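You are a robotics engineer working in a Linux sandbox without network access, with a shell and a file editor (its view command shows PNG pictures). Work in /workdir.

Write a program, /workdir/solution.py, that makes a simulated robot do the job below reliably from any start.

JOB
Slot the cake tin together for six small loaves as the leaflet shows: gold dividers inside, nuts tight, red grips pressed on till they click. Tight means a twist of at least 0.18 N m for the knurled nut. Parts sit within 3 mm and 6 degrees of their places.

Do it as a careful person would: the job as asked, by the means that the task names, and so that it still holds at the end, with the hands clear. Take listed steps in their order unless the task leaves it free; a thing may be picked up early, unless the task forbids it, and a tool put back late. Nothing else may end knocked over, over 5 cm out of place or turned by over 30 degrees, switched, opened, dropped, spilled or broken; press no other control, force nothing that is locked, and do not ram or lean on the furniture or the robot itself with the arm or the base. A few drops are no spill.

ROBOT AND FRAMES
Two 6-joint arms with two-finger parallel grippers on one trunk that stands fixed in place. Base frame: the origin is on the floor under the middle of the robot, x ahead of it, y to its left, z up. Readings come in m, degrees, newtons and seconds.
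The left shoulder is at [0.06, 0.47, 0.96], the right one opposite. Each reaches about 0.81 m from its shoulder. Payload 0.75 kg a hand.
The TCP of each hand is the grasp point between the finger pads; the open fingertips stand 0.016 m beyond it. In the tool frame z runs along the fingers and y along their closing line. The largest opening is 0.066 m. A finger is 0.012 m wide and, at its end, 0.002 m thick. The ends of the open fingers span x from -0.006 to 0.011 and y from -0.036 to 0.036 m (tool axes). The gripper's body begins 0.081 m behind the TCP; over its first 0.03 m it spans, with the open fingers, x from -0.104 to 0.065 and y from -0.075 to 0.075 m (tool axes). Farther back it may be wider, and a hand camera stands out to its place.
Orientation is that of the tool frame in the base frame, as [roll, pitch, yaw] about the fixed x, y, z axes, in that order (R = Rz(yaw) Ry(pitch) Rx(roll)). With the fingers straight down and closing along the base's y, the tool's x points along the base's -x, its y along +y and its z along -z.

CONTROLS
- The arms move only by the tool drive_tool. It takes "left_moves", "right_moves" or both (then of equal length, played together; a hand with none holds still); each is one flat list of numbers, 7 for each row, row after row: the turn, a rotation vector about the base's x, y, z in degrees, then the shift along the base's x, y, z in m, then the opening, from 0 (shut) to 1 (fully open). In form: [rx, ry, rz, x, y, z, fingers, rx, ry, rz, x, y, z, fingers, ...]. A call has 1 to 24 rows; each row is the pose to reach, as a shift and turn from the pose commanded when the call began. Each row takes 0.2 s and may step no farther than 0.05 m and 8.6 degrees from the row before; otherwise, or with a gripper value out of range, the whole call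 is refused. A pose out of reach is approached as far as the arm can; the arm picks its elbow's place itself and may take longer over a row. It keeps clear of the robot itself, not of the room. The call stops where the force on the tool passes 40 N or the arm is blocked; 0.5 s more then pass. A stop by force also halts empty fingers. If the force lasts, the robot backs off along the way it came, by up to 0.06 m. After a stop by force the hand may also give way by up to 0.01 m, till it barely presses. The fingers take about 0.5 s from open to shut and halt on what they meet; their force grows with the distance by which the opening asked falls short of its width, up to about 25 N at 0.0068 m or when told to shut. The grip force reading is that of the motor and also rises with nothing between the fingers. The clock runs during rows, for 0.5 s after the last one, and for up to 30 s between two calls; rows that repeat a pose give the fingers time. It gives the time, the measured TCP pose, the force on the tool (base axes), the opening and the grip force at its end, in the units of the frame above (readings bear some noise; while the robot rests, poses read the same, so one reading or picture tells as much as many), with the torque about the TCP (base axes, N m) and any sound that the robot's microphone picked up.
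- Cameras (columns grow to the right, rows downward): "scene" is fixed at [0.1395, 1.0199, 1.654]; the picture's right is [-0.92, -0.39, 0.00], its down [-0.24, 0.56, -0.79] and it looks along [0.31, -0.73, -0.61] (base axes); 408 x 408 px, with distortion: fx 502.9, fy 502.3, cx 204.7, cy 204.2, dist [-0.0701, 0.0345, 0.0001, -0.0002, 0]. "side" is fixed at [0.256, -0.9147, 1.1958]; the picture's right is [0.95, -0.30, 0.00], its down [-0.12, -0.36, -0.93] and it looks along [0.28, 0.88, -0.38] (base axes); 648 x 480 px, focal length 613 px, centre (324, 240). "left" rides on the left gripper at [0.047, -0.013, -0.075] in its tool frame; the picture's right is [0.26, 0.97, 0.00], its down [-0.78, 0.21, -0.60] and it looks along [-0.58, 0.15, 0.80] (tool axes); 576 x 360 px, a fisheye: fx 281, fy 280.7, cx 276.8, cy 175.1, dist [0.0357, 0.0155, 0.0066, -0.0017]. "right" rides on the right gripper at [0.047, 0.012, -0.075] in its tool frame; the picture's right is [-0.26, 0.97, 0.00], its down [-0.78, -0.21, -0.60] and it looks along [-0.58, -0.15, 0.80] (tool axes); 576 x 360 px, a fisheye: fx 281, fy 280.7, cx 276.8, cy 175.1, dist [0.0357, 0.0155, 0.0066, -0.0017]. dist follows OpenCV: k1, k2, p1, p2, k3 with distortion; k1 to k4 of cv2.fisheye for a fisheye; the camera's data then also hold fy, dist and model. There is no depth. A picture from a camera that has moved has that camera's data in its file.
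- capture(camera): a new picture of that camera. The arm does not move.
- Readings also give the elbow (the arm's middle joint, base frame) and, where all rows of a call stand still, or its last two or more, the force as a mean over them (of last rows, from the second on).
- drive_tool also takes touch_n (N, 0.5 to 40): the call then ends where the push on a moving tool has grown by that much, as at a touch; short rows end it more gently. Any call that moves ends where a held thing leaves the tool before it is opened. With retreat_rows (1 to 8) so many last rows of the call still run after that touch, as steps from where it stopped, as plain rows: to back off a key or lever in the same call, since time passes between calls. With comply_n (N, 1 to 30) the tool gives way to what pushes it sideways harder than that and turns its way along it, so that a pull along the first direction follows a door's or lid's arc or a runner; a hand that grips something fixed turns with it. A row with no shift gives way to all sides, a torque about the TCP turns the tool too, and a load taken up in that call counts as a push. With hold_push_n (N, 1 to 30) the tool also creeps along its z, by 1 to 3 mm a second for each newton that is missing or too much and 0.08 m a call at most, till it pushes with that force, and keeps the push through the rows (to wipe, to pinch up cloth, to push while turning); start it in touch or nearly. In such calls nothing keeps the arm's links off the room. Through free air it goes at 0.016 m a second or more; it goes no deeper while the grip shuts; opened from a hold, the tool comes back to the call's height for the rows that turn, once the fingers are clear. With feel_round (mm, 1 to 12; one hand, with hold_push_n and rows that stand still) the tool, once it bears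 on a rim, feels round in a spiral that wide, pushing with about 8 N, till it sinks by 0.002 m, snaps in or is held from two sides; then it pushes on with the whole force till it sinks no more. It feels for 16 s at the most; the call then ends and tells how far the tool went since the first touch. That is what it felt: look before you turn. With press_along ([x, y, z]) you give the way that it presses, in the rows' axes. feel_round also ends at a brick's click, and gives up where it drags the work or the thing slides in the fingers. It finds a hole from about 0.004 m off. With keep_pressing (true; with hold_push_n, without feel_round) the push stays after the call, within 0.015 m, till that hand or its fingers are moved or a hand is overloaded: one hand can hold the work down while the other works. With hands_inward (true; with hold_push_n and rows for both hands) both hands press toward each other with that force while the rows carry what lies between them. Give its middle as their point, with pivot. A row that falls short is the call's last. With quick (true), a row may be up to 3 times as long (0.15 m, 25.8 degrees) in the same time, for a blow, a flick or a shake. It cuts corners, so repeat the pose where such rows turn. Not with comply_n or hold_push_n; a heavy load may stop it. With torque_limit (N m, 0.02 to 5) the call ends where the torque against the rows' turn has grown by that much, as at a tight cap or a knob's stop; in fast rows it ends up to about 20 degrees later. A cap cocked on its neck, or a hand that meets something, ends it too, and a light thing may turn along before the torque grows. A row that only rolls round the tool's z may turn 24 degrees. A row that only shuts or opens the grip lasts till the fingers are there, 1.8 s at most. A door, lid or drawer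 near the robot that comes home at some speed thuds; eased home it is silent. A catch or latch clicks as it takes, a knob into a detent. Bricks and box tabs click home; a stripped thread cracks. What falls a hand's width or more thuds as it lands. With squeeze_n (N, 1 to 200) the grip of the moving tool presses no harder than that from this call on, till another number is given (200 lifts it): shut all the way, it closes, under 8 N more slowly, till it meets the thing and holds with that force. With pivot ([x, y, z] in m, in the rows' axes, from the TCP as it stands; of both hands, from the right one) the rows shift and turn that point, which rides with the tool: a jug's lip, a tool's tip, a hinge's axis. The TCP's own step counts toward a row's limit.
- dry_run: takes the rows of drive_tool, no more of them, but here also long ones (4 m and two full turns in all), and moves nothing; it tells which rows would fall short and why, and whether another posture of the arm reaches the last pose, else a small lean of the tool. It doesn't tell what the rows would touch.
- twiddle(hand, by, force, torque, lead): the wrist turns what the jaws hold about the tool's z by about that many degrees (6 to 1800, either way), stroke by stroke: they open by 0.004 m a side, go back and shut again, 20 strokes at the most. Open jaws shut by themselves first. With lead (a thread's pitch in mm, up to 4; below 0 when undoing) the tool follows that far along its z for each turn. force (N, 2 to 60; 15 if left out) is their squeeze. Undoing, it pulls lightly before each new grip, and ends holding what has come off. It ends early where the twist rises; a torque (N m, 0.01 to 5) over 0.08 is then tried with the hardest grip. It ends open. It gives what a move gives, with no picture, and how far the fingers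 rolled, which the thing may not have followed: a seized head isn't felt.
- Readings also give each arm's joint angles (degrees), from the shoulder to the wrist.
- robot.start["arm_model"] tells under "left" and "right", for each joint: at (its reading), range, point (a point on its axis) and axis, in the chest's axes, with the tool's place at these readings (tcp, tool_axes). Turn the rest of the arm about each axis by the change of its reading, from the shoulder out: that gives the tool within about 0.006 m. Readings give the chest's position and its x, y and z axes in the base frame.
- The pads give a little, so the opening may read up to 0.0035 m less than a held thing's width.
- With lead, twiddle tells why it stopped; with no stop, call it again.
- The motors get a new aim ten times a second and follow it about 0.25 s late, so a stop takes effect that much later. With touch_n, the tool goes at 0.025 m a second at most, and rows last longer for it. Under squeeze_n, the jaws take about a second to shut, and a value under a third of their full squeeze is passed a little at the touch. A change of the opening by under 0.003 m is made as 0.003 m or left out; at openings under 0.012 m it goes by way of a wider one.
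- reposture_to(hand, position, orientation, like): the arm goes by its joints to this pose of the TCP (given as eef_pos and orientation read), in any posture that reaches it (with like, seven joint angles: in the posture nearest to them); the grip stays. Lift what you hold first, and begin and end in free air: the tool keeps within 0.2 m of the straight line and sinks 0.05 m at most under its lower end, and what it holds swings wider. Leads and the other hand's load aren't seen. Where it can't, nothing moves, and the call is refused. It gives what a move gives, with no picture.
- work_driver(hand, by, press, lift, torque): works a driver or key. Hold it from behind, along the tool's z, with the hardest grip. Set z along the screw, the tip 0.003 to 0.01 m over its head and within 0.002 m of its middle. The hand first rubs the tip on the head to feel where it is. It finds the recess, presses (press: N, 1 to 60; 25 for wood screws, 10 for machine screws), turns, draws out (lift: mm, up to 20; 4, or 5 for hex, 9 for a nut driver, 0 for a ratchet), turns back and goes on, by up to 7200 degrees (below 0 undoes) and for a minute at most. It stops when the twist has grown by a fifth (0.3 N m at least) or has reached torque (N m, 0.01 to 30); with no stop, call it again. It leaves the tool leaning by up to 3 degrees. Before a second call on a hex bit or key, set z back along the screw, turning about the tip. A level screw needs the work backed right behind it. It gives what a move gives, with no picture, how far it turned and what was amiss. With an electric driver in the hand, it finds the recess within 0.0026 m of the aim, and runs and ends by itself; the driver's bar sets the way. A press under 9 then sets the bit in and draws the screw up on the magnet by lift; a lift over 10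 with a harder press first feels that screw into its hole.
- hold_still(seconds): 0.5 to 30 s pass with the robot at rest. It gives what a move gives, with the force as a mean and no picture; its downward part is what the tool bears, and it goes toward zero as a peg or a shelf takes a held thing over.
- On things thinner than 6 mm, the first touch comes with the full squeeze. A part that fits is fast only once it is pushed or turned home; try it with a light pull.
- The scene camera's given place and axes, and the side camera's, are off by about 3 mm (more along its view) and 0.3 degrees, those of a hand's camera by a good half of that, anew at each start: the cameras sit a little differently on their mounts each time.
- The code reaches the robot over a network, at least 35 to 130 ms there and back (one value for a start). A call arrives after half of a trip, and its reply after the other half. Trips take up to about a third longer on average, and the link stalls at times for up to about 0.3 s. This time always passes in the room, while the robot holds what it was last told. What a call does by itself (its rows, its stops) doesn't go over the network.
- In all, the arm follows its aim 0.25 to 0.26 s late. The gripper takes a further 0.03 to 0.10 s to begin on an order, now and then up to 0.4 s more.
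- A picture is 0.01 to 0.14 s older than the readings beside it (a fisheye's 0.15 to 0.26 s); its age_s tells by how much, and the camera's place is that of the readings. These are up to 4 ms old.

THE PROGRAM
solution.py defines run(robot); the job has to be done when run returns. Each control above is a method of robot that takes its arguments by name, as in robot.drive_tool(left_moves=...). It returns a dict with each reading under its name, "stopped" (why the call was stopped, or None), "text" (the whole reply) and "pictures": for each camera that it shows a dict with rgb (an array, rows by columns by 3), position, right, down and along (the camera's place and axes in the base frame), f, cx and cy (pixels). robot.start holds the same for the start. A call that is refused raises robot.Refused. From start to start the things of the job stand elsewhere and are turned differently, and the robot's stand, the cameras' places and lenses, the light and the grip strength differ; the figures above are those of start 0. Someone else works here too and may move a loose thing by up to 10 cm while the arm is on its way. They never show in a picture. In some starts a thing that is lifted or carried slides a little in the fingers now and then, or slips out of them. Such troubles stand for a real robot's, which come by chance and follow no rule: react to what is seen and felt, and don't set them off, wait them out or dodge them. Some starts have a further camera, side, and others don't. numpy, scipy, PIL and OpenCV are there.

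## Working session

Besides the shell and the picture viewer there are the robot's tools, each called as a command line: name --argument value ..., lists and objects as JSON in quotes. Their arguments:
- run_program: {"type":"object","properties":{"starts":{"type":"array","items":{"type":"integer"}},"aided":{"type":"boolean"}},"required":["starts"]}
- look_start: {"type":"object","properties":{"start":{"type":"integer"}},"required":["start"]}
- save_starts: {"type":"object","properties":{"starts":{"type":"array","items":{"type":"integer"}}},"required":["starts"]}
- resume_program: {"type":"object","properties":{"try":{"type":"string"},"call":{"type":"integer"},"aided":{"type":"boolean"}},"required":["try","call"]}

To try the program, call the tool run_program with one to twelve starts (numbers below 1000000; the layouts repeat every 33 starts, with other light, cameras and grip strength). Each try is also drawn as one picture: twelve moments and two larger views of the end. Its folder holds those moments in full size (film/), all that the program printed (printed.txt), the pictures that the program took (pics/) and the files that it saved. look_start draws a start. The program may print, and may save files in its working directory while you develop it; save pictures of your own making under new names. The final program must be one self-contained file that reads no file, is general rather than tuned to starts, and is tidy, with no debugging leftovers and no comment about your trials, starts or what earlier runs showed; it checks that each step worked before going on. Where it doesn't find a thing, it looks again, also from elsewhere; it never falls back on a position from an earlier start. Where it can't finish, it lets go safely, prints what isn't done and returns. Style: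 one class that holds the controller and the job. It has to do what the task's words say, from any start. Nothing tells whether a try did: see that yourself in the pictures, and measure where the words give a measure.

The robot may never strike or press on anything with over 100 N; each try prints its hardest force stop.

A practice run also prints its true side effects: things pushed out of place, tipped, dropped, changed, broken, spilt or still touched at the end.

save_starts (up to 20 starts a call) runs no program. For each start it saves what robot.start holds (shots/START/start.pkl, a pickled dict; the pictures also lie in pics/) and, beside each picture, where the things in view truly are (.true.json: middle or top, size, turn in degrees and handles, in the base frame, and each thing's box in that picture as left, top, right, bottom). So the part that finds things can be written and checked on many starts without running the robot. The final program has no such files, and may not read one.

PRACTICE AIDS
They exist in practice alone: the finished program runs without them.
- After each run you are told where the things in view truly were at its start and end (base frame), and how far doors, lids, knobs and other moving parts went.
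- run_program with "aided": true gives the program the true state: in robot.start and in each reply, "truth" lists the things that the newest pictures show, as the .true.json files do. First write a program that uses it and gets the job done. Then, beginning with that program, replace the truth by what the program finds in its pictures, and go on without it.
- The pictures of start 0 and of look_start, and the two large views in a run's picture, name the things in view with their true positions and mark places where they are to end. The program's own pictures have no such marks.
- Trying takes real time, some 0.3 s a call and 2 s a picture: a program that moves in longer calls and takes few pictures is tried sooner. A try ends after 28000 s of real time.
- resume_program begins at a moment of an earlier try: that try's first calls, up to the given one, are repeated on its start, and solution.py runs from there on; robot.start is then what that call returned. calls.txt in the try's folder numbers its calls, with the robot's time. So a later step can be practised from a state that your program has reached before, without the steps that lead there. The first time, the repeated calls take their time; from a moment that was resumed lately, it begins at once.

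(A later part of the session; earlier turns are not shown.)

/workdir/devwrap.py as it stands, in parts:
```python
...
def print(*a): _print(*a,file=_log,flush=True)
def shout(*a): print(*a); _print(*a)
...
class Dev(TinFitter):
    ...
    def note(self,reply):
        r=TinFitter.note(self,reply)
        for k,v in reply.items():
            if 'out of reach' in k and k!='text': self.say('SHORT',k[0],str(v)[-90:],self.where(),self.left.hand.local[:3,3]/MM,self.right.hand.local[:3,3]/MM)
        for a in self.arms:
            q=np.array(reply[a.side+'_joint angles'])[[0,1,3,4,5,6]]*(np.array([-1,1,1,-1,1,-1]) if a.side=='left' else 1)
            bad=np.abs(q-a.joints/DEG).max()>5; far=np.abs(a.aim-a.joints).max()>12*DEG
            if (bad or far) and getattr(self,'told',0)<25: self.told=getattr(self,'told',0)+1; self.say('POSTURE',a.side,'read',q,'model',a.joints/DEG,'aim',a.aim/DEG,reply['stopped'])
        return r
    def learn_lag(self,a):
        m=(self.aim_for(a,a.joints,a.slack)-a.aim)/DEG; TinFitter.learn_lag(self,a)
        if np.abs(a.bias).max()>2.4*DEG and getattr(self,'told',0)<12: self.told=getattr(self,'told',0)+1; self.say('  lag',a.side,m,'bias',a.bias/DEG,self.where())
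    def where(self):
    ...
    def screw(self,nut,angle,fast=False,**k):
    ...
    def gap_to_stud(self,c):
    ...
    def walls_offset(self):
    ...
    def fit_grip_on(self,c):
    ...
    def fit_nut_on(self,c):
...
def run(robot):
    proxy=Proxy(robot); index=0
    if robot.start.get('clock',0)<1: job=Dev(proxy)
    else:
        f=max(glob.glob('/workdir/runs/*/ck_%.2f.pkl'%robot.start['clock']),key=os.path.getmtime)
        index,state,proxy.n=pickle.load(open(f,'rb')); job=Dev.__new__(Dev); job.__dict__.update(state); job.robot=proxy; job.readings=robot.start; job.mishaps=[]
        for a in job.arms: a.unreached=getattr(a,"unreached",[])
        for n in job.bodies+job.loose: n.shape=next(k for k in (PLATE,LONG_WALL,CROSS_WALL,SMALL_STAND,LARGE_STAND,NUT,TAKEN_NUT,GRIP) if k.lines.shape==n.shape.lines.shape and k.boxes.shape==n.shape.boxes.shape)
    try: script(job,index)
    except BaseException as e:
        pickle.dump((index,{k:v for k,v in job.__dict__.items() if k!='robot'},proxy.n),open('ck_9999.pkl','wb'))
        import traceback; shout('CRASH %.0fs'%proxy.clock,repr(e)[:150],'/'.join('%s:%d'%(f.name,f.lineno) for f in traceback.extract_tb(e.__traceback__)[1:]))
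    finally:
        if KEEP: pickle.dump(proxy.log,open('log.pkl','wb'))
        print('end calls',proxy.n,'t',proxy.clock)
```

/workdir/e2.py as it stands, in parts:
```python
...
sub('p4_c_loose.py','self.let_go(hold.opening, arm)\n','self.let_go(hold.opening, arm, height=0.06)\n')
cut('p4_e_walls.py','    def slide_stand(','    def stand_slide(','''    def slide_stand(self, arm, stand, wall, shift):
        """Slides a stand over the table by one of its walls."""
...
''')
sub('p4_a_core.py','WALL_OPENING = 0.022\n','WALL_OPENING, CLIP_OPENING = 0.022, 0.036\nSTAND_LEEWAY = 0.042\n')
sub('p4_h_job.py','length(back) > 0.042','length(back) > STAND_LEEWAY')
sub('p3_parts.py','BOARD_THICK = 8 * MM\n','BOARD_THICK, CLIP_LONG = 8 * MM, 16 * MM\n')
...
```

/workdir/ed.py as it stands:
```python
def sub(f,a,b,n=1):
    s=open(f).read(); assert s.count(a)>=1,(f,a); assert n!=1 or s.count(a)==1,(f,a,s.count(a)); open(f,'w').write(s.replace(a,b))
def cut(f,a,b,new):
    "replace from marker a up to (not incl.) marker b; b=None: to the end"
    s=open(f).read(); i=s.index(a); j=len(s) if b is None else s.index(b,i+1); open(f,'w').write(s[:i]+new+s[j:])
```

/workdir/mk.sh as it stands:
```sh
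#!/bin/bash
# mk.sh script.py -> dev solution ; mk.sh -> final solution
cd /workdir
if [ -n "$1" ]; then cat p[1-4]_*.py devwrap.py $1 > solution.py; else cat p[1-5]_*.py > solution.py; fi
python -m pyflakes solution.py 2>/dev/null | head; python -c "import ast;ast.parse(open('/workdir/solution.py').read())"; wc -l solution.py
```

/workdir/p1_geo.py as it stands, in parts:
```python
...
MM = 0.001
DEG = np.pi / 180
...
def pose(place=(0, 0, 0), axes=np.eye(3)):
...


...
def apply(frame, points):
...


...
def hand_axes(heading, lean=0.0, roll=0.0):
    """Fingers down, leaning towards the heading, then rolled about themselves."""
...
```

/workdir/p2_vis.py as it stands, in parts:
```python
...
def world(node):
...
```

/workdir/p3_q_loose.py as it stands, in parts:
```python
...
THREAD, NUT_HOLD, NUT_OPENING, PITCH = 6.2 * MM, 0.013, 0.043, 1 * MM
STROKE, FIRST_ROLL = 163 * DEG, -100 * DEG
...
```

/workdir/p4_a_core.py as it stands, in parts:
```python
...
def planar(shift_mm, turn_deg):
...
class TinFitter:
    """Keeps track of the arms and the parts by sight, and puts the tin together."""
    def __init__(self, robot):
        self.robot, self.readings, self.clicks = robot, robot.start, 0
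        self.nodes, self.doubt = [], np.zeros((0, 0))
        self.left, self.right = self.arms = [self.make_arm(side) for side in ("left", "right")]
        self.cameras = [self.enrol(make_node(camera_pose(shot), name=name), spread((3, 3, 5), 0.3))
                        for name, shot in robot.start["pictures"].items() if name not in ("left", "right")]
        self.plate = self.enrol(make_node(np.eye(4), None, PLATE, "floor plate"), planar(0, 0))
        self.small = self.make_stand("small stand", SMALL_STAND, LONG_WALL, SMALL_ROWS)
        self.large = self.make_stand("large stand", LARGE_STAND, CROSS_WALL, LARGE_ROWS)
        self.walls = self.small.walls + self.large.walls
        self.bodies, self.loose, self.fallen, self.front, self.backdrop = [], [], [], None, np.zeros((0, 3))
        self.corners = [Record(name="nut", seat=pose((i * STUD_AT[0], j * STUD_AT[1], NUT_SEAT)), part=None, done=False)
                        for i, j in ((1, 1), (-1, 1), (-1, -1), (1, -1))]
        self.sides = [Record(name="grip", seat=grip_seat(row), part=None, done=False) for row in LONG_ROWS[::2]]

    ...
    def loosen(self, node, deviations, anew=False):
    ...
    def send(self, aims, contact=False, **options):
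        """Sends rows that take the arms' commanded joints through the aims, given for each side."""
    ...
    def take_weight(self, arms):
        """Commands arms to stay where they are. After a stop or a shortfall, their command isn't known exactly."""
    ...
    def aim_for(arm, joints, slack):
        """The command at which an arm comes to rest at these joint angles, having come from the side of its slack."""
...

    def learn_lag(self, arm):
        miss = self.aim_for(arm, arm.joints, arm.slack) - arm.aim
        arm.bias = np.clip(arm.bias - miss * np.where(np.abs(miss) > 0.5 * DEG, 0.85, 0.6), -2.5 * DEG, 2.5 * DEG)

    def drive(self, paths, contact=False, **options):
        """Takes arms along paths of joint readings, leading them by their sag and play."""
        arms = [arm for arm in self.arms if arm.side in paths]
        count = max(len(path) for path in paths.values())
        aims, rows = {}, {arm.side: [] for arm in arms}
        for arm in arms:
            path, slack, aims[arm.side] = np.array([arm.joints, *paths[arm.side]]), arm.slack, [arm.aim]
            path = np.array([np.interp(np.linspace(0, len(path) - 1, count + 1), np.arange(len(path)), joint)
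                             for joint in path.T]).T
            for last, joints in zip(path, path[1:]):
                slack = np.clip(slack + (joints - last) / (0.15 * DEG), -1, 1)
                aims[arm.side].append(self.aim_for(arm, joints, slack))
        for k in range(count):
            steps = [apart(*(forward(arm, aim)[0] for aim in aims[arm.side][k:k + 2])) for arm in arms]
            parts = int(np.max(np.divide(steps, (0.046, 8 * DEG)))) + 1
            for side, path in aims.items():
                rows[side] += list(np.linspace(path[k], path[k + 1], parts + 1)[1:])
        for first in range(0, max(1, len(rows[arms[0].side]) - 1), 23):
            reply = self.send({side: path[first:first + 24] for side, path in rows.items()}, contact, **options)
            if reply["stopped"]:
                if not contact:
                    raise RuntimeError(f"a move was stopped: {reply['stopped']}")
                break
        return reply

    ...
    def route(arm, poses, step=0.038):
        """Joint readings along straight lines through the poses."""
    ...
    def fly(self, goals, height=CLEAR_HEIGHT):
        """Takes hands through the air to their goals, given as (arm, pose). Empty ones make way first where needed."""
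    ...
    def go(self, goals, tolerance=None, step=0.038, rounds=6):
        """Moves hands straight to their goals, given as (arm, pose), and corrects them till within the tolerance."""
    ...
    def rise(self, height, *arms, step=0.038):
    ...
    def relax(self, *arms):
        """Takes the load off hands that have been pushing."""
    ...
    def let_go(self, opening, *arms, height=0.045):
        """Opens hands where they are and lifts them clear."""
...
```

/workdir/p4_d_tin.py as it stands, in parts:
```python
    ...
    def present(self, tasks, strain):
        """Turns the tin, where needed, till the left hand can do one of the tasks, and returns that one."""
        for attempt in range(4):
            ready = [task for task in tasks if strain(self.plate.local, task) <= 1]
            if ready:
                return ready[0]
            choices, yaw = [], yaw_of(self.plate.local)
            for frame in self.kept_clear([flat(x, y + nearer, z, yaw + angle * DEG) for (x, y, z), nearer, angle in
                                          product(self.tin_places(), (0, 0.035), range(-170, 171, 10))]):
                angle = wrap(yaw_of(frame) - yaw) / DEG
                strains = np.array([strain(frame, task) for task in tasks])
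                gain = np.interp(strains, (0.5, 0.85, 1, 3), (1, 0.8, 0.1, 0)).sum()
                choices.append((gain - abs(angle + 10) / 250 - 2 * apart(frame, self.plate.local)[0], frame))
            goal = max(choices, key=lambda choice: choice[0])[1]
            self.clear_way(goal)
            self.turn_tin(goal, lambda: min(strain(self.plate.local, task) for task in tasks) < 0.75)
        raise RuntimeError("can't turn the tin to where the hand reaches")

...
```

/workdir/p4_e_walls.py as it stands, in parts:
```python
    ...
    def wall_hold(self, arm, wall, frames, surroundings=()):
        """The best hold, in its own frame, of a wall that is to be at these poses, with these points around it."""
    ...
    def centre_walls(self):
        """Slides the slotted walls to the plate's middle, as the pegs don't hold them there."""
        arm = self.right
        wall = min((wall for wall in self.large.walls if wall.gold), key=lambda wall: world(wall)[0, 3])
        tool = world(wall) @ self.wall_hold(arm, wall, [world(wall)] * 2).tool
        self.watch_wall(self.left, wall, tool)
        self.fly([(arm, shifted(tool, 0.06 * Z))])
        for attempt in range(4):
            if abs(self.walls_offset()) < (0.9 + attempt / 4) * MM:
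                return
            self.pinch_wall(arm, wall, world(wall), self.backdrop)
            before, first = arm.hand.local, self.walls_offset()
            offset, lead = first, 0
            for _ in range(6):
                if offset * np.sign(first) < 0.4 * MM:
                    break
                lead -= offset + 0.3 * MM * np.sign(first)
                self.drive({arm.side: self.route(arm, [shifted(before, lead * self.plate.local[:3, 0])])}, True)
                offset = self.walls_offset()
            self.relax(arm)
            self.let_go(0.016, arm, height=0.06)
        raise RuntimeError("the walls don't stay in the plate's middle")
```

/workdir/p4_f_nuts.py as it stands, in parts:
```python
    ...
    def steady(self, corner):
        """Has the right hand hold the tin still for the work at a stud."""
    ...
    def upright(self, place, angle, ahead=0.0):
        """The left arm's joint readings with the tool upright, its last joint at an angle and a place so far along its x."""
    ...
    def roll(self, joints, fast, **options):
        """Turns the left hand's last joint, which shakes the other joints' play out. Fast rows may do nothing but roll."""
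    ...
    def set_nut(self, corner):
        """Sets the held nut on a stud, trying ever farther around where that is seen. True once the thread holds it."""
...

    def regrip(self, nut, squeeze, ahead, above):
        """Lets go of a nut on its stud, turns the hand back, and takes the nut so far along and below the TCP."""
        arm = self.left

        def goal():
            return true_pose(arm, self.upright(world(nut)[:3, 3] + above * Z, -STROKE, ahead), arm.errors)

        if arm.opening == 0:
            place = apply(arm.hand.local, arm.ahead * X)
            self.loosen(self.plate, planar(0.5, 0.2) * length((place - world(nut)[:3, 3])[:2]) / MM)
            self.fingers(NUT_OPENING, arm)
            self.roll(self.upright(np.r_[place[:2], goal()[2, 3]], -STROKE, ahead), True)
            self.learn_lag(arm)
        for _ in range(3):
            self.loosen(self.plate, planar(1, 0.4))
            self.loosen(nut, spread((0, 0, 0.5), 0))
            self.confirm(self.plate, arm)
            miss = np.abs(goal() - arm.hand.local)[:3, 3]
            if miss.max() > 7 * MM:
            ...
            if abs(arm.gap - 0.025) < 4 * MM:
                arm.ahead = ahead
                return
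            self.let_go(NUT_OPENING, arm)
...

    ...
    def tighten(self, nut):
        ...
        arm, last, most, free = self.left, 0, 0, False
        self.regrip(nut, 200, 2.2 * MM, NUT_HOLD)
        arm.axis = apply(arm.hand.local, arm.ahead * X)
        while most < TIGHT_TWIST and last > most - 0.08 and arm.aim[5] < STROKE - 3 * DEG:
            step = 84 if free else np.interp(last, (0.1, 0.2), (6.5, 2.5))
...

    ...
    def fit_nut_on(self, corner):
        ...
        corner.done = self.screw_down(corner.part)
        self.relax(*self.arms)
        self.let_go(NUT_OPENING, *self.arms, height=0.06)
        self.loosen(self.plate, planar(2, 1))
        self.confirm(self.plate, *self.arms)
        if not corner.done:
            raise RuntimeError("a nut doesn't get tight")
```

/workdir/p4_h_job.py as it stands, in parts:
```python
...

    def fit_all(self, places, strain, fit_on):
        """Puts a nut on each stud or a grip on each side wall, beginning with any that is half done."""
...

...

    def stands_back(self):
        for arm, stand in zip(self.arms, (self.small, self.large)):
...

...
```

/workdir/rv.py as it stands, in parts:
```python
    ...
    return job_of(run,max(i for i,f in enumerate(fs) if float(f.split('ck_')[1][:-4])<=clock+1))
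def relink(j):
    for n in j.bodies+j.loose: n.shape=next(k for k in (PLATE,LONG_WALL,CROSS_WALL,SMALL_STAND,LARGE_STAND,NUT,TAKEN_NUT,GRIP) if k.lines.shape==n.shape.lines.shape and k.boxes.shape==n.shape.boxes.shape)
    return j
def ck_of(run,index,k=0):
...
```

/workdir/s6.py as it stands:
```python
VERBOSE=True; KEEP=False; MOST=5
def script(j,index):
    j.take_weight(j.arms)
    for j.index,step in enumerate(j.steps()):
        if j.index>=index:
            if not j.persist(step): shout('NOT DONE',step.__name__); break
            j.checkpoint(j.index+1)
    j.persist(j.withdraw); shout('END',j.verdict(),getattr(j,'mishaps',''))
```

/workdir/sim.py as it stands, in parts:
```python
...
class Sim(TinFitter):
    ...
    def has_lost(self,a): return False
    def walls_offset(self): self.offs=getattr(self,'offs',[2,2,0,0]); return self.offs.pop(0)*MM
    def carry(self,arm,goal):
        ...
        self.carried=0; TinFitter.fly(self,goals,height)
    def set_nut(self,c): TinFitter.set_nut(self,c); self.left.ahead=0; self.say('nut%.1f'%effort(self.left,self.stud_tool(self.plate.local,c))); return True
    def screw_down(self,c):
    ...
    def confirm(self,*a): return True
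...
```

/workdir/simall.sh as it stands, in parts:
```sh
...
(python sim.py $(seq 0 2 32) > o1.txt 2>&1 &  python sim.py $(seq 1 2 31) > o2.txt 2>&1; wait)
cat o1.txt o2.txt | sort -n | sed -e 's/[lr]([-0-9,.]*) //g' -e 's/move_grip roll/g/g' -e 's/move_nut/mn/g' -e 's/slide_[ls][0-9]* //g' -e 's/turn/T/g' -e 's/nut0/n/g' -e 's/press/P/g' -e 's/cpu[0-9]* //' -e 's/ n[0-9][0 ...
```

```bash
cd /workdir && python - <<'EOF'
from ed import *
f='p4_h_job.py'
cut(f,'    def fit_all(self','    def stands_back','''    def next_place(self, places, strain):
        """Brings a stud or a side wall that isn't done within reach, first any that is half done, and returns it."""
        return self.present(sorted((place for place in places if not place.done), key=lambda place: place.part is None), strain)

    def nuts(self):
        while len(tight := [corner for corner in self.corners if corner.done]) < 4:
            # The first nut fixes the walls, wherever they have slid to by then.
            if len(tight) == 1 and abs(self.walls_offset()) > self.leeway:
                self.leeway += 0.4 * MM
                self.slacken(tight[0])
                self.centre_walls()
            self.fit_nut_on(self.next_place(self.corners, self.stud_strain))

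    def grips(self):
        while not all(side.done for side in self.sides):
            self.fit_grip_on(self.next_place(self.sides, self.grip_strain))

''')
sub('p4_a_core.py','self.robot, self.readings, self.clicks = robot, robot.start, 0','self.robot, self.readings, self.clicks, self.leeway = robot, robot.start, 0, 1.9 * MM')
f='p4_f_nuts.py'
sub(f,'def regrip(self, nut, squeeze, ahead, above):','def regrip(self, nut, squeeze, ahead, above, angle=-STROKE):')
sub(f,'above * Z, -STROKE, ahead), arm.errors)','above * Z, angle, ahead), arm.errors)')
sub(f,'goal()[2, 3]], -STROKE, ahead), True)','goal()[2, 3]], angle, ahead), True)')
sub(f,'''                arm.ahead = ahead
                return''','''                arm.ahead, arm.axis = ahead, apply(arm.hand.local, ahead * X)
                return''')
sub(f,'''        self.regrip(nut, 200, 2.2 * MM, NUT_HOLD)
        arm.axis = apply(arm.hand.local, arm.ahead * X)
''','''        self.regrip(nut, 200, 2.2 * MM, NUT_HOLD)
''')
cut(f,'''        self.relax(*self.arms)
        self.let_go(NUT_OPENING, *self.arms, height=0.06)''','''        if not corner.done:''','''        self.leave_tin()
''')
open(f,'a').write('''
    def slacken(self, corner):
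        """Undoes a tight nut by one stroke."""
        self.steady(corner)
        self.left.opening, corner.done = NUT_OPENING, False
        self.regrip(corner.part, 200, 2.2 * MM, NUT_HOLD, STROKE)
        self.screw(corner.part, -STROKE)
        self.leave_tin()

    def leave_tin(self):
        self.relax(*self.arms)
        self.let_go(NUT_OPENING, *self.arms, height=0.06)
        self.loosen(self.plate, planar(2, 1))
        self.confirm(self.plate, *self.arms)
''')
f='p4_e_walls.py'
sub(f,'''        wall = min((wall for wall in self.large.walls if wall.gold), key=lambda wall: world(wall)[0, 3])
''','''        dividers = sorted((wall for wall in self.large.walls if wall.gold), key=lambda wall: world(wall)[0, 3])
        wall = self.present(dividers, lambda frame, wall: self.wall_hold(arm, wall, [frame @ wall.local] * 2).strain - 0.2)
''')
sub('p4_d_tin.py','till the left hand can do one of the tasks','till a hand can do one of the tasks')
sub('devwrap.py','        for a in job.arms: a.unreached','        job.leeway=getattr(job,"leeway",1.9*MM)\n        for a in job.arms: a.unreached')
sub('rv.py','def relink(j):\n','def relink(j):\n    for a in j.arms: a.unreached=getattr(a,"unreached",[])\n')
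sub('sim.py','self.offs=getattr(self,\'offs\',[2,2,0,0]); return self.offs.pop(0)*MM','self.offs=getattr(self,\'offs\',[2,2,0,0]+[0]*9); return self.offs.pop(0)*MM')
sub('sim.py','    def set_nut(self,c):','    def gap_to_stud(self,c): return 0,0\n    def set_nut(self,c):')
EOF
tail -32 p4_f_nuts.py; grep -n "STROKE\|FIRST_ROLL\|NUT_HOLD\|THREAD" p3_parts.py; ./mk.sh s6.py; (time ./simall.sh) 2>&1 | cut -c1-330
```

```text
        arm = self.left
        if corner.part is None:
            self.fetch("nut", self.choose_nut_hold)
        self.steady(corner)
        tool = self.stud_tool(self.plate.local, corner)
        if corner.part is None:
            self.carry(arm, shifted(tool @ flat(0, 0, 0, FIRST_ROLL), 0.025 * Z))
            if not self.set_nut(corner):
                raise RuntimeError("a nut doesn't go on to its stud")
            self.install(arm.held, corner)
            arm.held = None
        else:
            arm.opening = NUT_OPENING
            self.fly([(arm, shifted(tool, 0.05 * Z))])
        corner.done = self.screw_down(corner.part)
        self.leave_tin()
        if not corner.done:
            raise RuntimeError("a nut doesn't get tight")

    def slacken(self, corner):
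        """Undoes a tight nut by one stroke."""
        self.steady(corner)
        self.left.opening, corner.done = NUT_OPENING, False
        self.regrip(corner.part, 200, 2.2 * MM, NUT_HOLD, STROKE)
        self.screw(corner.part, -STROKE)
        self.leave_tin()

    def leave_tin(self):
        self.relax(*self.arms)
        self.let_go(NUT_OPENING, *self.arms, height=0.06)
        self.loosen(self.plate, planar(2, 1))
        self.confirm(self.plate, *self.arms)
2924 solution.py
Still running in the background as job /tmp/bash_jobs.1000/0096f8353031 (pid 15385).
```

```bash
cd /workdir && grep -n "^STROKE\|FIRST_ROLL =\|NUT_HOLD.* =\|THREAD.* =\|STROKE.* = " p*.py; cat o1.txt o2.txt | sort -n | sed -e 's/[lr]([-0-9,.]*) //g' -e 's/move_grip roll/g/g' -e 's/move_nut/mn/g' -e 's/slide_[ls][0-9]* //g' -e 's/turn/T/g' -e 's/nut0/n/g' -e 's/press/P/g' -e 's/ h[0-9][0-9][0-9]//g' | cut -c1-260
```

```text
p3_q_loose.py:7:THREAD, NUT_HOLD, NUT_OPENING, PITCH = 6.2 * MM, 0.013, 0.043, 1 * MM
p3_q_loose.py:8:STROKE, FIRST_ROLL = 163 * DEG, -100 * DEG
0 cpu39 t843 n571 mn move_grip roll91 T15/15 n.1 T9/9 n.1 T15/17n n.1 T16/19n n.1 P(32,0.3) T11/11nn move_grip roll6 P(32,0.3) {}
1 cpu41 t799 n555 T13/13 n.0 T12/12 n.0 T18/18 n.0 T14/14n n.0 move_grip roll6 P(8,0.4) T9/9nn move_grip roll6 P(32,0.3) {}
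2 cpu41 t807 n549 T16/16 n.0 T13/13 n.0 T17/17 n.0 T14/14n n.0 move_grip roll12 P(8,0.3) T9/9nn move_grip roll6 P(32,0.3) {}
3 cpu50 t862 n563 T10/10 n.0 T26/26 n.0 T4/4 n.2 T19/19n n.0 move_grip roll6 P(32,0.7) T6/6nn move_grip roll90 move_grip roll6 P(0,0.0) {}
4 cpu32 t764 n521 T10/10 n.1 n.0 T26/27n n.0 mn n.5 move_grip roll18 P(32,0.5) move_grip roll6 P(0,0.0) {}
5 cpu45 t836 n575 mn T17/17 n.0 T13/13 n.0 T17/17 n.0 T14/14n n.0 move_grip roll6 P(8,0.3) T9/9nn move_grip roll6 move_grip roll0 P(32,0.3) {'body': '1@close_on/close_on/go l[0.39 0.22 0.83]'}
6 cpu41 t885 n597 mn T17/17 n.0 T24/24 n.8 n.0 T4/4n T3/3n T17/17n n.0 move_grip roll6 P(0,0.0) T6/6nn move_grip roll90 move_grip roll6 P(24,0.4) {}
7 cpu47 t795 n549 T12/12 n.1 T9/9 n.0 T17/17 n.0 T16/16n mn n.0 move_grip roll6 P(16,0.3) T7/7nn move_grip roll2 P(32,0.3) {}
8 cpu34 t842 n575 mn mn T15/15 n.0 T14/14 n.0 T17/17 n.0 T16/16n n.0 T19/19nn P(32,0.5) move_grip roll12 P(32,0.3) {}
9 cpu44 t779 n537 mn T10/10 n.0 T9/9 n.0 T17/17 n.0 T16/16n n.0 P(24,0.1) T7/7nn move_grip roll6 P(32,0.3) {}
10 cpu39 t819 n563 mn move_grip roll12 T13/13 n.0 T24/24 n.8 n.0 T4/4n T16/16n n.0 P(8,0.0) T6/6nn move_grip roll6 P(24,0.4) {}
11 cpu28 t760 n526 mn T14/14 n.0 T26/26 n.2 n.4 mn n.0 move_grip roll7 P(0,0.0) move_grip roll12 P(16,0.5) {}
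12 cpu53 t874 n585 T14/14 n.1 T9/9 n.0 T17/17 n.0 T16/16n mn n.0 move_grip roll90 move_grip roll6 P(16,0.3) T7/7nn move_grip roll96 move_grip roll6 P(32,0.3) {}
13 cpu31 t931 n624 move_grip roll90 T14/14 T7/7 n.4 T17/17 n.6 T14/14 n.4 T14/17nn T5/5n mn n.6 T16/16nn P(32,0.4) T18/31nn T14/14nn move_grip roll6 P(32,0.4) {}
14 cpu41 t746 n512 T9/9 n.0 n.2 T24/31n n.0 T7/7n mn n.4 P(8,0.2) move_grip roll6 P(32,0.4) {}
15 cpu40 t805 n560 T15/15 n.0 T14/14 n.0 T16/16 n.0 T14/14n n.0 P(16,0.2) T7/7nn move_grip roll6 move_grip roll0 P(32,0.3) {}
16 cpu38 t817 n562 mn move_grip roll90 T15/15 n.0 T24/24 n.8 n.0 T4/4n T16/16n n.0 P(8,0.0) T6/6nn move_grip roll6 P(24,0.4) {}
17 cpu49 t838 n559 mn T10/10 n.0 T26/26 n.0 T4/4 n.2 T19/19n n.0 move_grip roll18 P(32,0.7) T6/6nn move_grip roll14 P(0,0.0) {}
18 cpu46 t820 n551 T9/9 n.1 n.6 T23/29nn n.0 T7/7n mn n.3 move_grip roll12 move_grip roll0 P(32,0.4) move_grip roll6 P(32,0.2) {}
19 cpu40 t889 n595 mn T14/14 n.0 T14/14 n.0 T17/17 n.0 T16/16n n.0 T19/19nn move_grip roll6 move_grip roll0 P(32,0.5) move_grip roll6 P(32,0.3) {}
20 cpu43 t819 n562 mn T16/16 n.0 T13/13 n.0 T18/18 n.0 T16/16n n.0 T12/12nn move_grip roll18 P(32,0.2) move_grip roll6 P(32,0.5) {}
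21 cpu41 t851 n570 T15/15 n.0 T24/24 n.8 n.0 T4/4n T16/16n n.0 move_grip roll6 P(0,0.0) T6/6nn move_grip roll90 move_grip roll6 P(24,0.4) {}
22 cpu43 t915 n613 mn T17/17 T6/6 n.4 T16/16 n.4 T16/16 n.3 T17/17n n.3 T11/11nn move_grip roll18 P(16,0.4) T16/16nn move_grip roll90 move_grip roll6 P(32,0.5) {}
23 cpu48 t846 n576 mn mn T14/14 n.1 T9/9 n.0 T18/18 n.0 T16/16n n.0 move_grip roll12 P(16,0.3) T8/8nn move_grip roll12 P(32,0.3) {}
24 cpu36 t810 n552 mn T14/14 n.0 T23/28 n.0 T18/21n n.0 n.1 move_grip roll90 move_grip roll6 P(16,0.4) move_grip roll12 P(0,0.0) {}
25 cpu42 t872 n594 mn move_grip roll92 T14/14 n.0 T24/24 n.8 n.0 T4/4n T16/16n n.0 move_grip roll6 P(0,0.0) T6/6nn move_grip roll90 move_grip roll6 P(24,0.4) {}
26 cpu30 t783 n529 T11/11 n.0 T26/26 n.2 n.4 mn n.0 move_grip roll90 move_grip roll12 P(0,0.0) move_grip roll12 P(24,0.4) {}
27 cpu41 t839 n572 mn move_grip roll4 T18/18 n.1 T9/9 n.1 T15/17n n.1 T16/19n n.1 P(32,0.3) T11/11nn move_grip roll6 P(32,0.3) {}
```

resume_program --try "051_start37" --call 527 --aided true

```text
start 37: the program ran to its end; ended at 1668 s after 713 calls; force stops 0; side effects: tin nut0 is still touched; picture: runs/057_start37/film.png
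truly, at the start (base frame, m): tin floor plate middle [0.375, 0.034, 0.782], turned 91.0 degrees; side wall middle [0.465, 0.33, 0.783], turned -90.0 degrees; side wall middle [0.575, 0.33, 0.783], turned -90.0 degrees; middle divider middle [0.52, 0.33, 0.783], turned -90.0 degrees; end wall middle [0.458, -0.177, 0.783], turned -1.0 degrees; end wall middle [0.456, -0.297, 0.783], turned -1.0 degrees; cross divider middle [0.457, -0.237, 0.783], turned -1.0 degrees; cross divider middle [0.455, -0.357, 0.783], turned -1.0 degrees; knurled nut middle [0.279, 0.471, 0.752], turned 124.0 degrees; knurled nut middle [0.395, 0.489, 0.747], turned 69.0 degrees; knurled nut middle [0.325, 0.297, 0.755], turned -90.0 degrees; knurled nut middle [0.325, 0.231, 0.755], turned -90.0 degrees; tin grip middle [0.422, 0.394, 0.756], turned -117.0 degrees; tin grip middle [0.388, 0.263, 0.756], turned -105.0 degrees; small wall stand middle [0.445, 0.33, 0.754], turned -90.0 degrees; large wall stand middle [0.456, -0.267, 0.754], turned -91.0 degrees
truly, at the end (base frame, m): tin floor plate middle [0.391, 0.036, 0.782], turned -13.0 degrees; side wall middle [0.407, 0.125, 0.779], turned 167.0 degrees; side wall middle [0.368, -0.051, 0.779], turned 167.0 degrees; middle divider middle [0.387, 0.037, 0.779], turned 168.0 degrees; end wall middle [0.299, 0.057, 0.779], turned -103.0 degrees; end wall middle [0.475, 0.018, 0.779], turned -102.0 degrees; cross divider middle [0.358, 0.043, 0.779], turned -103.0 degrees; cross divider middle [0.417, 0.03, 0.779], turned -103.0 degrees; knurled nut middle [0.344, 0.343, 0.79], turned 170.0 degrees; knurled nut middle [0.316, 0.154, 0.821], turned 69.0 degrees; knurled nut middle [0.508, 0.111, 0.821], turned 130.0 degrees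; knurled nut middle [0.465, -0.081, 0.821], turned -159.0 degrees; tin grip middle [0.42, 0.396, 0.756], turned -117.0 degrees; tin grip middle [0.387, 0.265, 0.756], turned -105.0 degrees; small wall stand middle [0.443, 0.332, 0.754], turned -90.0 degrees; large wall stand middle [0.455, -0.295, 0.754], turned -89.0 degrees
CRASH 1668s KeyboardInterrupt() script:2922/persist:2837/persist:2674/logged:2836/tb:2841
```

```bash
cd /workdir && tail -n 3 o1.txt o2.txt | cut -c1-50;  grep -c FAIL o1.txt o2.txt; d=$(ls -t runs | head -1); cut -c1-200 runs/$d/log.txt
```

```text
==> o1.txt <==
28 cpu40 t861 n578 slide_l9 turn16/16 slide_s90 l(
30 cpu46 t820 n548 slide_l29 turn9/9 l(1,32,0.3) l
32 cpu51 t890 n587 move_nut h810 slide_l25 turn12/

==> o2.txt <==
27 cpu41 t839 n572 move_nut h810 move_grip h810 ro
29 cpu47 t914 n601 move_nut h810 slide_l37 turn16/
31 cpu46 t793 n544 slide_l37 turn10/10 l(-14,24,0.
o1.txt:0
o2.txt:0
 667s #531  offset -4.0 grid [-3.5  0.3  0.2] max 3.9
 690s #552 !! Refused nuts:2717/slacken:2494/screw:2808/screw:2437/roll:2343/send:1323/call:2762/call:68/_answer:54
Trouble: moves must be a list of 7 to 168 entries
 703s #560 recovered [ 2.  -2.3  0. ] y0.4 t0
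== checkpoint 6 call 561 t=705
 734s #587    -156:0/-7 | z 0.5 twist 0.00 walk [ 0.5 -1.4 -0. ] gap 24.8
 740s #592    -156:1/-9 | z 1.0 twist 0.00 walk [ 0.1 -0.3  0.2] gap 24.5
 746s #597    -156:-3/-10 | z 1.1 twist 0.00 walk [-0.1  0.2  0.1] gap 24.3
 752s #603 POSTURE left read [ -66.7   30.8   90.1   -0.7   58.5 -145.8] model [ -66.8   30.8   90.    -0.7   58.5 -145.9] aim [-66.9  29.7  88.9  -0.7  58.9 -72.8] stopped in row 3 (left hand): the t
 755s #606    -157:10/3 -146:1/-22S -141:31/25 -139:42/34 | z 1.1 twist 0.24 walk [-0.3  1.4  0.7] gap 24.0
 759s #611 nut True ['148@821', '-', '-', '-'] [ 1.7 -2.2  0. ] y-0.1 t0 grid [-3.2  0.4  0.2] max 3.6
== checkpoint 6 call 612 t=761
 761s #614  offset -3.4 grid [-3.2  0.4  0.2] max 3.6
 793s #637 !! Refused nuts:2717/slacken:2494/screw:2808/screw:2437/roll:2343/send:1323/call:2762/call:68/_answer:54
Trouble: moves must be a list of 7 to 168 entries
 806s #645 recovered [ 1.6 -2.3  0. ] y0.5 t0
== checkpoint 6 call 646 t=808
 839s #672 POSTURE left read [ -66.7   30.5   90.6   -0.6   58.2 -138.1] model [ -66.7   30.5   90.6   -0.6   58.2 -138.1] aim [-66.9  29.8  89.5  -1.   58.7 -67.7] stopped in row 4 (left hand): the t
 842s #675    -157:19/17 -151:1/4 -138:4/-31S -134:46/38 -132:45/40 | z 0.4 twist 0.37 walk [ 0.6  1.1 -0.5] gap 24.3
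 846s #678   lag right [-0.1 -0.2  2.5 -0.1 -1.3 -0.1] bias [ 0.  -0.9 -2.5  0.3  1.  -0.2] fit_nut_on/leave_tin/let_go/rise/go
 846s #680 nut True ['142@821', '-', '-', '-'] [ 1.9 -2.   0. ] y0.1 t0 grid [-3.3  0.2  0.2] max 4.4
== checkpoint 6 call 681 t=848
 848s #683  offset -3.1 grid [-3.3  0.2  0.2] max 4.4
 850s #684   lag right [ 0.   0.1  0.5  0.1 -0.1  0. ] bias [ 0.  -1.  -2.5  0.3  1.1 -0.2] slacken/steady/pinch_corners/fly/fly
 877s #704 !! Refused nuts:2717/slacken:2494/screw:2808/screw:2437/roll:2343/send:1323/call:2762/call:68/_answer:54
Trouble: moves must be a list of 7 to 168 entries
 885s #709   lag right [-0.1 -1.   1.9  0.  -0.7 -0.2] bias [ 0.2 -0.6 -2.5  0.2  1.3 -0.1] recover/free_hands/let_go/rise/go
 892s #712 recovered [ 2.1 -1.5  0. ] y-0.2 t0
== checkpoint 6 call 713 t=893
 894s #714   lag right [-0.   0.4  0.6  0.2  0.3 -0.3] bias [ 0.2 -0.8 -2.5  0.1  1.1  0.1] fit_nut_on/steady/pinch_corners/fly/fly
 924s #739    -158:27/24 -155:23/19 -151:23/21 -147:10/9 | z 0.3 twist 0.18 walk [0.1 1.  0. ] gap 25.5
 930s #745    -158:26/27 -155:31/27 | z 0.5 twist 0.24 walk [ 0.2  0.3 -0.1] gap 25.7
 934s #748   lag right [-0.  -0.9  1.6  0.1 -1.  -0. ] bias [ 0.2 -0.8 -2.5 -0.   1.5  0.1] fit_nut_on/leave_tin/let_go/rise/go
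 934s #750 nut True ['142@821', '-', '-', '-'] [ 1.5 -1.6  0. ] y0.3 t0 grid [-2.7  0.2  0.2] max 3.0
== checkpoint 6 call 751 t=935
 935s #753  offset -2.9 grid [-2.7  0.2  0.2] max 3.0
 957s #767   lag right [ 0.   0.4 -0.3  0.2 -0.   0.1] bias [ 0.1 -2.4 -1.6  0.1  1.5  0.1] steady/pinch_corners/close_on/close_on/<genexpr>/lower/lower
 959s #769   lag right [-0.1  0.2 -0.4 -0.1  0.2  0.1] bias [ 0.2 -2.5 -1.3  0.1  1.4 -0. ] steady/pinch_corners/close_on/close_on/go
 960s #770   lag right [ 0.2 -0.   0.  -0.1  0.   0.3] bias [ 0.1 -2.5 -1.3  0.2  1.4 -0.2] steady/pinch_corners/close_on/close_on/go
 977s #783   lower left 3.5 [-0.2 -0.9] Fz 18.0
 984s #788   started True [ 0.1 -0. ] gap 1.2 up 0.2 n827
1055s #824    5.2 4.3 3.5 2.5 -157:6/1 -73:8/7 | z 1.4 twist 0.00 walk [-4.6  2.4  0.8] gap 24.0
1075s #835    -157:10/6 -73:8/7 11:4/7 94:10/5 162:0/1 | z 0.6 twist 0.04 walk [-3.2 -0.6 -0. ] gap 24.0
1098s #846 POSTURE left read [-43.5  28.1  94.7  -1.2  56.7  82.7] model [-43.5  28.1  94.8  -1.3  56.6  82.7] aim [-43.4  27.   94.4  -1.1  56.5  96.1] stopped in row 12 (left hand): the torque grew 
1101s #849    -156:-2/1 -72:-1/5 11:6/4 82:3/-17S 87:24/35 89:28/33 | z 0.0 twist 0.30 walk [-0.7 -1.7  0.1] gap 24.0
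1104s #852   lag right [ 0.1 -0.4  2.1  0.1 -0.6 -0.3] bias [ 0.  -2.2 -2.5  0.1  1.9 -0. ] fit_nut_on/leave_tin/let_go/rise/go
1104s #854 nut True ['142@821', '-', '-', '212@821'] [ 1.8 -2.7  0. ] y0.4 t0 grid [-3.3  0.5  0.2] max 4.1
== checkpoint 6 call 855 t=1106
1170s #882 turned [385.   18.4] -11 off [13.1 13.7] -2.2 [ 1.1 -2.9 -0. ] y0.2 t0 ['142@821', '-', '-', '212@821']
1223s #923   lower left 4.9 [-0.2 -2.6] Fz 15.6
1230s #928   started False [3.5 0.9] gap 2.7 up 8.8 n835
1243s #940   lower left 10.0 [ 0.6 -2.2] Fz 9.3
1255s #952   lower left 10.4 [ 0.7 -1.4] Fz 12.6
1266s #964   lower left 10.6 [-0.1 -2.3] Fz 14.9
1271s #969 !! RuntimeError nuts:2719/fit_nut_on:2889/fit_nut_on:2478
Trouble: a nut doesn't go on to its stud
1289s #978   lower left 2.0 [ 0.6 -0.3] Fz 21.2
1298s #985 recovered [ 1.5 -2.6 -0. ] y-0.1 t0
== checkpoint 6 call 986 t=1300
1342s #1022   lower left 6.3 [ 0.9 -0.2] Fz 9.7
1348s #1027   started True [0.7 0.6] gap 0.1 up -0.8 n827
1432s #1065    5.6 4.3 3.1 2.6 -156:5/-2 -72:2/2 11:5/4 95:6/3 163:0/7 | z 0.8 twist 0.02 walk [-0.6 -0.7  0.1] gap 24.0
1458s #1076    -156:7/4 -72:7/6 11:6/2 95:4/3 157:3/-12S 161:18/19 | z 0.2 twist 0.03 walk [-0.8 -0.3 -0.1] gap 24.0
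1468s #1082 POSTURE left read [ -50.7   21.4  106.5   -0.7   51.2 -153.7] model [ -50.7   21.4  106.5   -0.7   51.2 -153.7] aim [-50.8  20.6 105.7  -0.6  51.5 -72.6] stopped in row 3 (left hand): the 
1472s #1086    -156:-2/0 -153:4/-14S -148:18/17 -144:39/31 -141:30/32 | z 0.2 twist 0.29 walk [0.1 0.  0.1] gap 24.0
1476s #1091 nut True ['143@821', '83@821', '-', '214@821'] [ 1.5 -2.9 -0. ] y0.4 t0 grid [-3.7 -0.5  0.2] max 4.2
== checkpoint 6 call 1092 t=1478
1478s #1092 move nut [279.1 469.9 752.1] [ 3.1 -1.1  0.1] y-34.0 t28
1508s #1109   lower left -1.2 [-0.2  0.2] Fz 1.2
1513s #1114  moved True [(array([343.9, 342.5, 754.9]), '[ 0.9 -1.5 -0.1] y2.0 t0')]
1540s #1135  close False [('r', '29.7', array([ -3.1,  -5.5, -11.7]))]
1560s #1150  close False [('r', '29.5', array([ -3.1,  -4.9, -13. ]))]
1578s #1165  close False [('r', '29.3', array([ -3. ,  -6.1, -12.7]))]
1582s #1168 !! RuntimeError nuts:2719/fit_nut_on:2889/fit_nut_on:2473/steady:2327
Trouble: can't hold the tin still
1590s #1175   lower left 0.9 [ 0.2 -1.4] Fz 1.0
1598s #1182 recovered [ 1.6 -2.2 -0. ] y0.3 t0
== checkpoint 6 call 1183 t=1600
1626s #1204  close False [('r', '30.0', array([ -2.8,  -4.6, -10.1]))]
1645s #1219  close False [('r', '29.3', array([ -3. ,  -5.3, -13.9]))]
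1665s #1234  close False [('r', '29.7', array([ -3.4,  -4.6, -11.6]))]
1668s #1237 !! RuntimeError nuts:2719/fit_nut_on:2889/fit_nut_on:2473/steady:2327
CRASH 1668s KeyboardInterrupt() script:2922/persist:2837/persist:2674/logged:2836/tb:2841
end calls 1237 t 1667.9
```

```bash
cd /workdir && cat > s8.py <<'EOF'
VERBOSE=0; KEEP=False; MOST=0
def script(j,index):
    j.take_weight(j.arms); arm=j.left; R=j.right
    j.fly([(R,pose((0.42,-0.1,1.0),hand_axes(0.6))),(arm,pose((0.35,0.45,1.0),hand_axes(0)))],1.0)
    j.go([(R,pose((0.42,-0.1,1.0),hand_axes(0.6)))],0.5*MM)
    for k in range(3):
        a=R.read[:3,3]/MM
        r=j.roll(j.upright(arm.hand.local[:3,3],(-1)**k*STROKE),True,torque_limit=0.02)
        b=R.read[:3,3]/MM; j.send({'left':[arm.aim]*4},True)
        print(r['stopped'],'right',a,b,R.read[:3,3]/MM)
    j.go([(R,pose((0.42,-0.1,1.03),hand_axes(0.6)))]); print(R.hand.local[:3,3]/MM,R.bias/DEG)
    shout('END')
EOF
./mk.sh s8.py
```

```text
2928 solution.py
```

run_program --starts '[47]'

```text
start 47: the program ran to its end; ended at 26 s after 16 calls; force stops 0; side effects: none; picture: runs/058_start47/film.png
truly, at the start (base frame, m): tin floor plate middle [0.455, -0.038, 0.782], turned -86.0 degrees; side wall middle [0.465, 0.28, 0.783], turned -90.0 degrees; side wall middle [0.575, 0.28, 0.783], turned -90.0 degrees; middle divider middle [0.52, 0.28, 0.783], turned -90.0 degrees; end wall middle [0.447, -0.232, 0.783], turned 1.0 degrees; end wall middle [0.449, -0.352, 0.783], turned 1.0 degrees; cross divider middle [0.448, -0.292, 0.783], turned 1.0 degrees; cross divider middle [0.451, -0.412, 0.783], turned 1.0 degrees; knurled nut middle [0.412, 0.393, 0.755], turned 3.0 degrees; knurled nut middle [0.467, 0.465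, 0.747], turned 143.0 degrees; knurled nut middle [0.301, 0.215, 0.755], turned 176.0 degrees; knurled nut middle [0.28, 0.155, 0.754], turned 50.0 degrees; tin grip middle [0.347, 0.492, 0.748], turned 87.0 degrees; tin grip middle [0.393, 0.225, 0.759], turned -90.0 degrees; small wall stand middle [0.445, 0.28, 0.754], turned -90.0 degrees; large wall stand middle [0.449, -0.322, 0.754], turned -89.0 degrees
truly, at the end (base frame, m): tin floor plate middle [0.455, -0.038, 0.782], turned -86.0 degrees; side wall middle [0.465, 0.28, 0.783], turned -90.0 degrees; side wall middle [0.575, 0.28, 0.783], turned -90.0 degrees; middle divider middle [0.52, 0.28, 0.783], turned -90.0 degrees; end wall middle [0.447, -0.232, 0.783], turned 1.0 degrees; end wall middle [0.449, -0.352, 0.783], turned 1.0 degrees; cross divider middle [0.448, -0.292, 0.783], turned 1.0 degrees; cross divider middle [0.451, -0.412, 0.783], turned 1.0 degrees; knurled nut middle [0.412, 0.393, 0.755], turned 3.0 degrees; knurled nut middle [0.467, 0.465, 0.747], turned 143.0 degrees; knurled nut middle [0.301, 0.215, 0.755], turned 176.0 degrees; knurled nut middle [0.28, 0.155, 0.754], turned 50.0 degrees; tin grip middle [0.347, 0.492, 0.748], turned 87.0 degrees; tin grip middle [0.393, 0.225, 0.759], turned -90.0 degrees; small wall stand middle [0.445, 0.28, 0.754], turned -90.0 degrees; large wall stand middle [0.449, -0.322, 0.754], turned -89.0 degrees
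END
```

```bash
cd /workdir && d=$(ls -t runs | head -1); cut -c1-330 runs/$d/log.txt
```

```text
None right [ 420.5 -100.6 1000.6] [ 419.9 -100.6 1001.4] [ 419.8 -100.6 1001.6]
None right [ 419.8 -100.6 1001.6] [ 419.9 -100.7 1002.3] [ 419.8 -100.7 1002.5]
None right [ 419.8 -100.7 1002.5] [ 419.3 -100.4 1003.1] [ 419.2 -100.4 1003.3]
[ 418.3  -99.2 1028. ] [ 0.  -0.3  0.1  0.   0.  -0. ]
END
end calls 16 t 25.9
```

```bash
cd /workdir && cat > s8.py <<'EOF'
VERBOSE=0; KEEP=False; MOST=0
def script(j,index):
    j.take_weight(j.arms); arm=j.left; R=j.right
    j.fly([(R,pose((0.42,-0.1,1.0),hand_axes(0.6))),(arm,pose((0.42,0.57,0.79),hand_axes(0)))],1.0)
    j.go([(R,pose((0.42,-0.1,1.0),hand_axes(0.6)))],0.5*MM)
    for k in range(3):
        a=R.read[:3,3]/MM
        r=j.drive({'left':j.route(arm,[pose((0.42,0.57,0.735),hand_axes(0))],0.01)},True,touch_n=4)
        b=R.read[:3,3]/MM; j.rise(0.03,arm)
        print(r['stopped'],'right',a,b,R.read[:3,3]/MM)
    j.go([(R,pose((0.42,-0.1,1.03),hand_axes(0.6)))]); print(R.hand.local[:3,3]/MM,R.bias/DEG)
    shout('END')
EOF
./mk.sh s8.py
```

```text
2928 solution.py
```

run_program --starts '[47]'

```text
start 47: the program ran to its end; ended at 24 s after 19 calls; force stops 0; side effects: none; picture: runs/059_start47/film.png
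truly, at the start (base frame, m): tin floor plate middle [0.455, -0.038, 0.782], turned -86.0 degrees; side wall middle [0.465, 0.28, 0.783], turned -90.0 degrees; side wall middle [0.575, 0.28, 0.783], turned -90.0 degrees; middle divider middle [0.52, 0.28, 0.783], turned -90.0 degrees; end wall middle [0.447, -0.232, 0.783], turned 1.0 degrees; end wall middle [0.449, -0.352, 0.783], turned 1.0 degrees; cross divider middle [0.448, -0.292, 0.783], turned 1.0 degrees; cross divider middle [0.451, -0.412, 0.783], turned 1.0 degrees; knurled nut middle [0.412, 0.393, 0.755], turned 3.0 degrees; knurled nut middle [0.467, 0.465, 0.747], turned 143.0 degrees; knurled nut middle [0.301, 0.215, 0.755], turned 176.0 degrees; knurled nut middle [0.28, 0.155, 0.754], turned 50.0 degrees; tin grip middle [0.347, 0.492, 0.748], turned 87.0 degrees; tin grip middle [0.393, 0.225, 0.759], turned -90.0 degrees; small wall stand middle [0.445, 0.28, 0.754], turned -90.0 degrees; large wall stand middle [0.449, -0.322, 0.754], turned -89.0 degrees
truly, at the end (base frame, m): tin floor plate middle [0.455, -0.038, 0.782], turned -86.0 degrees; side wall middle [0.465, 0.28, 0.783], turned -90.0 degrees; side wall middle [0.575, 0.28, 0.783], turned -90.0 degrees; middle divider middle [0.52, 0.28, 0.783], turned -90.0 degrees; end wall middle [0.447, -0.232, 0.783], turned 1.0 degrees; end wall middle [0.449, -0.352, 0.783], turned 1.0 degrees; cross divider middle [0.448, -0.292, 0.783], turned 1.0 degrees; cross divider middle [0.451, -0.412, 0.783], turned 1.0 degrees; knurled nut middle [0.412, 0.393, 0.755], turned 3.0 degrees; knurled nut middle [0.467, 0.465, 0.747], turned 143.0 degrees; knurled nut middle [0.301, 0.215, 0.755], turned 176.0 degrees; knurled nut middle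 [0.28, 0.155, 0.754], turned 50.0 degrees; tin grip middle [0.347, 0.492, 0.748], turned 87.0 degrees; tin grip middle [0.393, 0.225, 0.759], turned -90.0 degrees; small blue tray middle [0.655, 0.525, 0.76], turned -90.0 degrees; checked tea towel middle [0.657, 0.524, 0.762], its own corners [[0.574, 0.596, 0.745], [0.574, 0.463, 0.745], [0.73, 0.456, 0.78], [0.7, 0.596, 0.746]], 21% lying open
END
```

```bash
cd /workdir && d=$(ls -t runs | head -1); cut -c1-330 runs/$d/log.txt
```

```text
   [stop] 13s row 5 (left hand): the force on the tool changed by as much as w
stopped in row 5 (left hand): the force on the tool changed by as much as was asked; the commanded pose now lies on the row's line, as far along as the tool got right [ 419.3 -100.7  997.8] [ 418.5 -101.1  997.3] [ 418.5 -101.1  997.3]
   [stop] 17s row 5 (left hand): the force on the tool changed by as much as w
stopped in row 5 (left hand): the force on the tool changed by as much as was asked; the commanded pose now lies on the row's line, as far along as the tool got right [ 418.5 -101.1  997.3] [ 418.5 -101.1  997.2] [ 418.5 -101.1  997.2]
   [stop] 22s row 5 (left hand): the force on the tool changed by as much as w
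stopped in row 5 (left hand): the force on the tool changed by as much as was asked; the commanded pose now lies on the row's line, as far along as the tool got right [ 418.5 -101.1  997.2] [ 418.5 -101.1  997.2] [ 418.5 -101.1  997.2]
[ 420.4  -99.9 1033.8] [ 0.   0.2 -0.2 -0.   0.2 -0.1]
END
end calls 19 t 24.1
```

```bash
cd /workdir && python - <<'EOF'
from ed import *
f='p4_a_core.py'
cut(f,'    def learn_lag(self, arm):','    def drive(self','''    def learn_lag(self, arm):
        """Corrects an arm's lead by what it has missed. More than sag and play can explain means a wrong idea of its command."""
        miss = self.aim_for(arm, arm.joints, arm.slack) - arm.aim
        arm.bias = arm.bias - miss * np.where(np.abs(miss) > 0.5 * DEG, 0.85, 0.6)
        if np.abs(arm.bias).max() > 2.3 * DEG:
            arm.bias = np.zeros(6)
            self.take_weight([arm])

''')
f='p4_f_nuts.py'
sub(f,'self.screw(corner.part, -STROKE)','self.screw(corner.part, STROKE - 145 * DEG)')
sub(f,'''    def leave_tin(self):
        self.relax(*self.arms)''','''    def leave_tin(self):
        self.take_weight(self.arms)''')
sub('devwrap.py','''m=(self.aim_for(a,a.joints,a.slack)-a.aim)/DEG; TinFitter.learn_lag(self,a)
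        if np.abs(a.bias).max()>2.4*DEG and''','''m=(self.aim_for(a,a.joints,a.slack)-a.aim)/DEG; b=a.bias/DEG; TinFitter.learn_lag(self,a)
        if not a.bias.any() and''')
sub('devwrap.py',"m,'bias',a.bias/DEG,self.where())","m,'bias',b,self.where())")
sub('devwrap.py',"far=np.abs(a.aim-a.joints).max()>12*DEG","far=np.abs(a.aim-a.joints).max()>12*DEG and not reply['stopped']")
EOF
./mk.sh s6.py
```

```text
2928 solution.py
```

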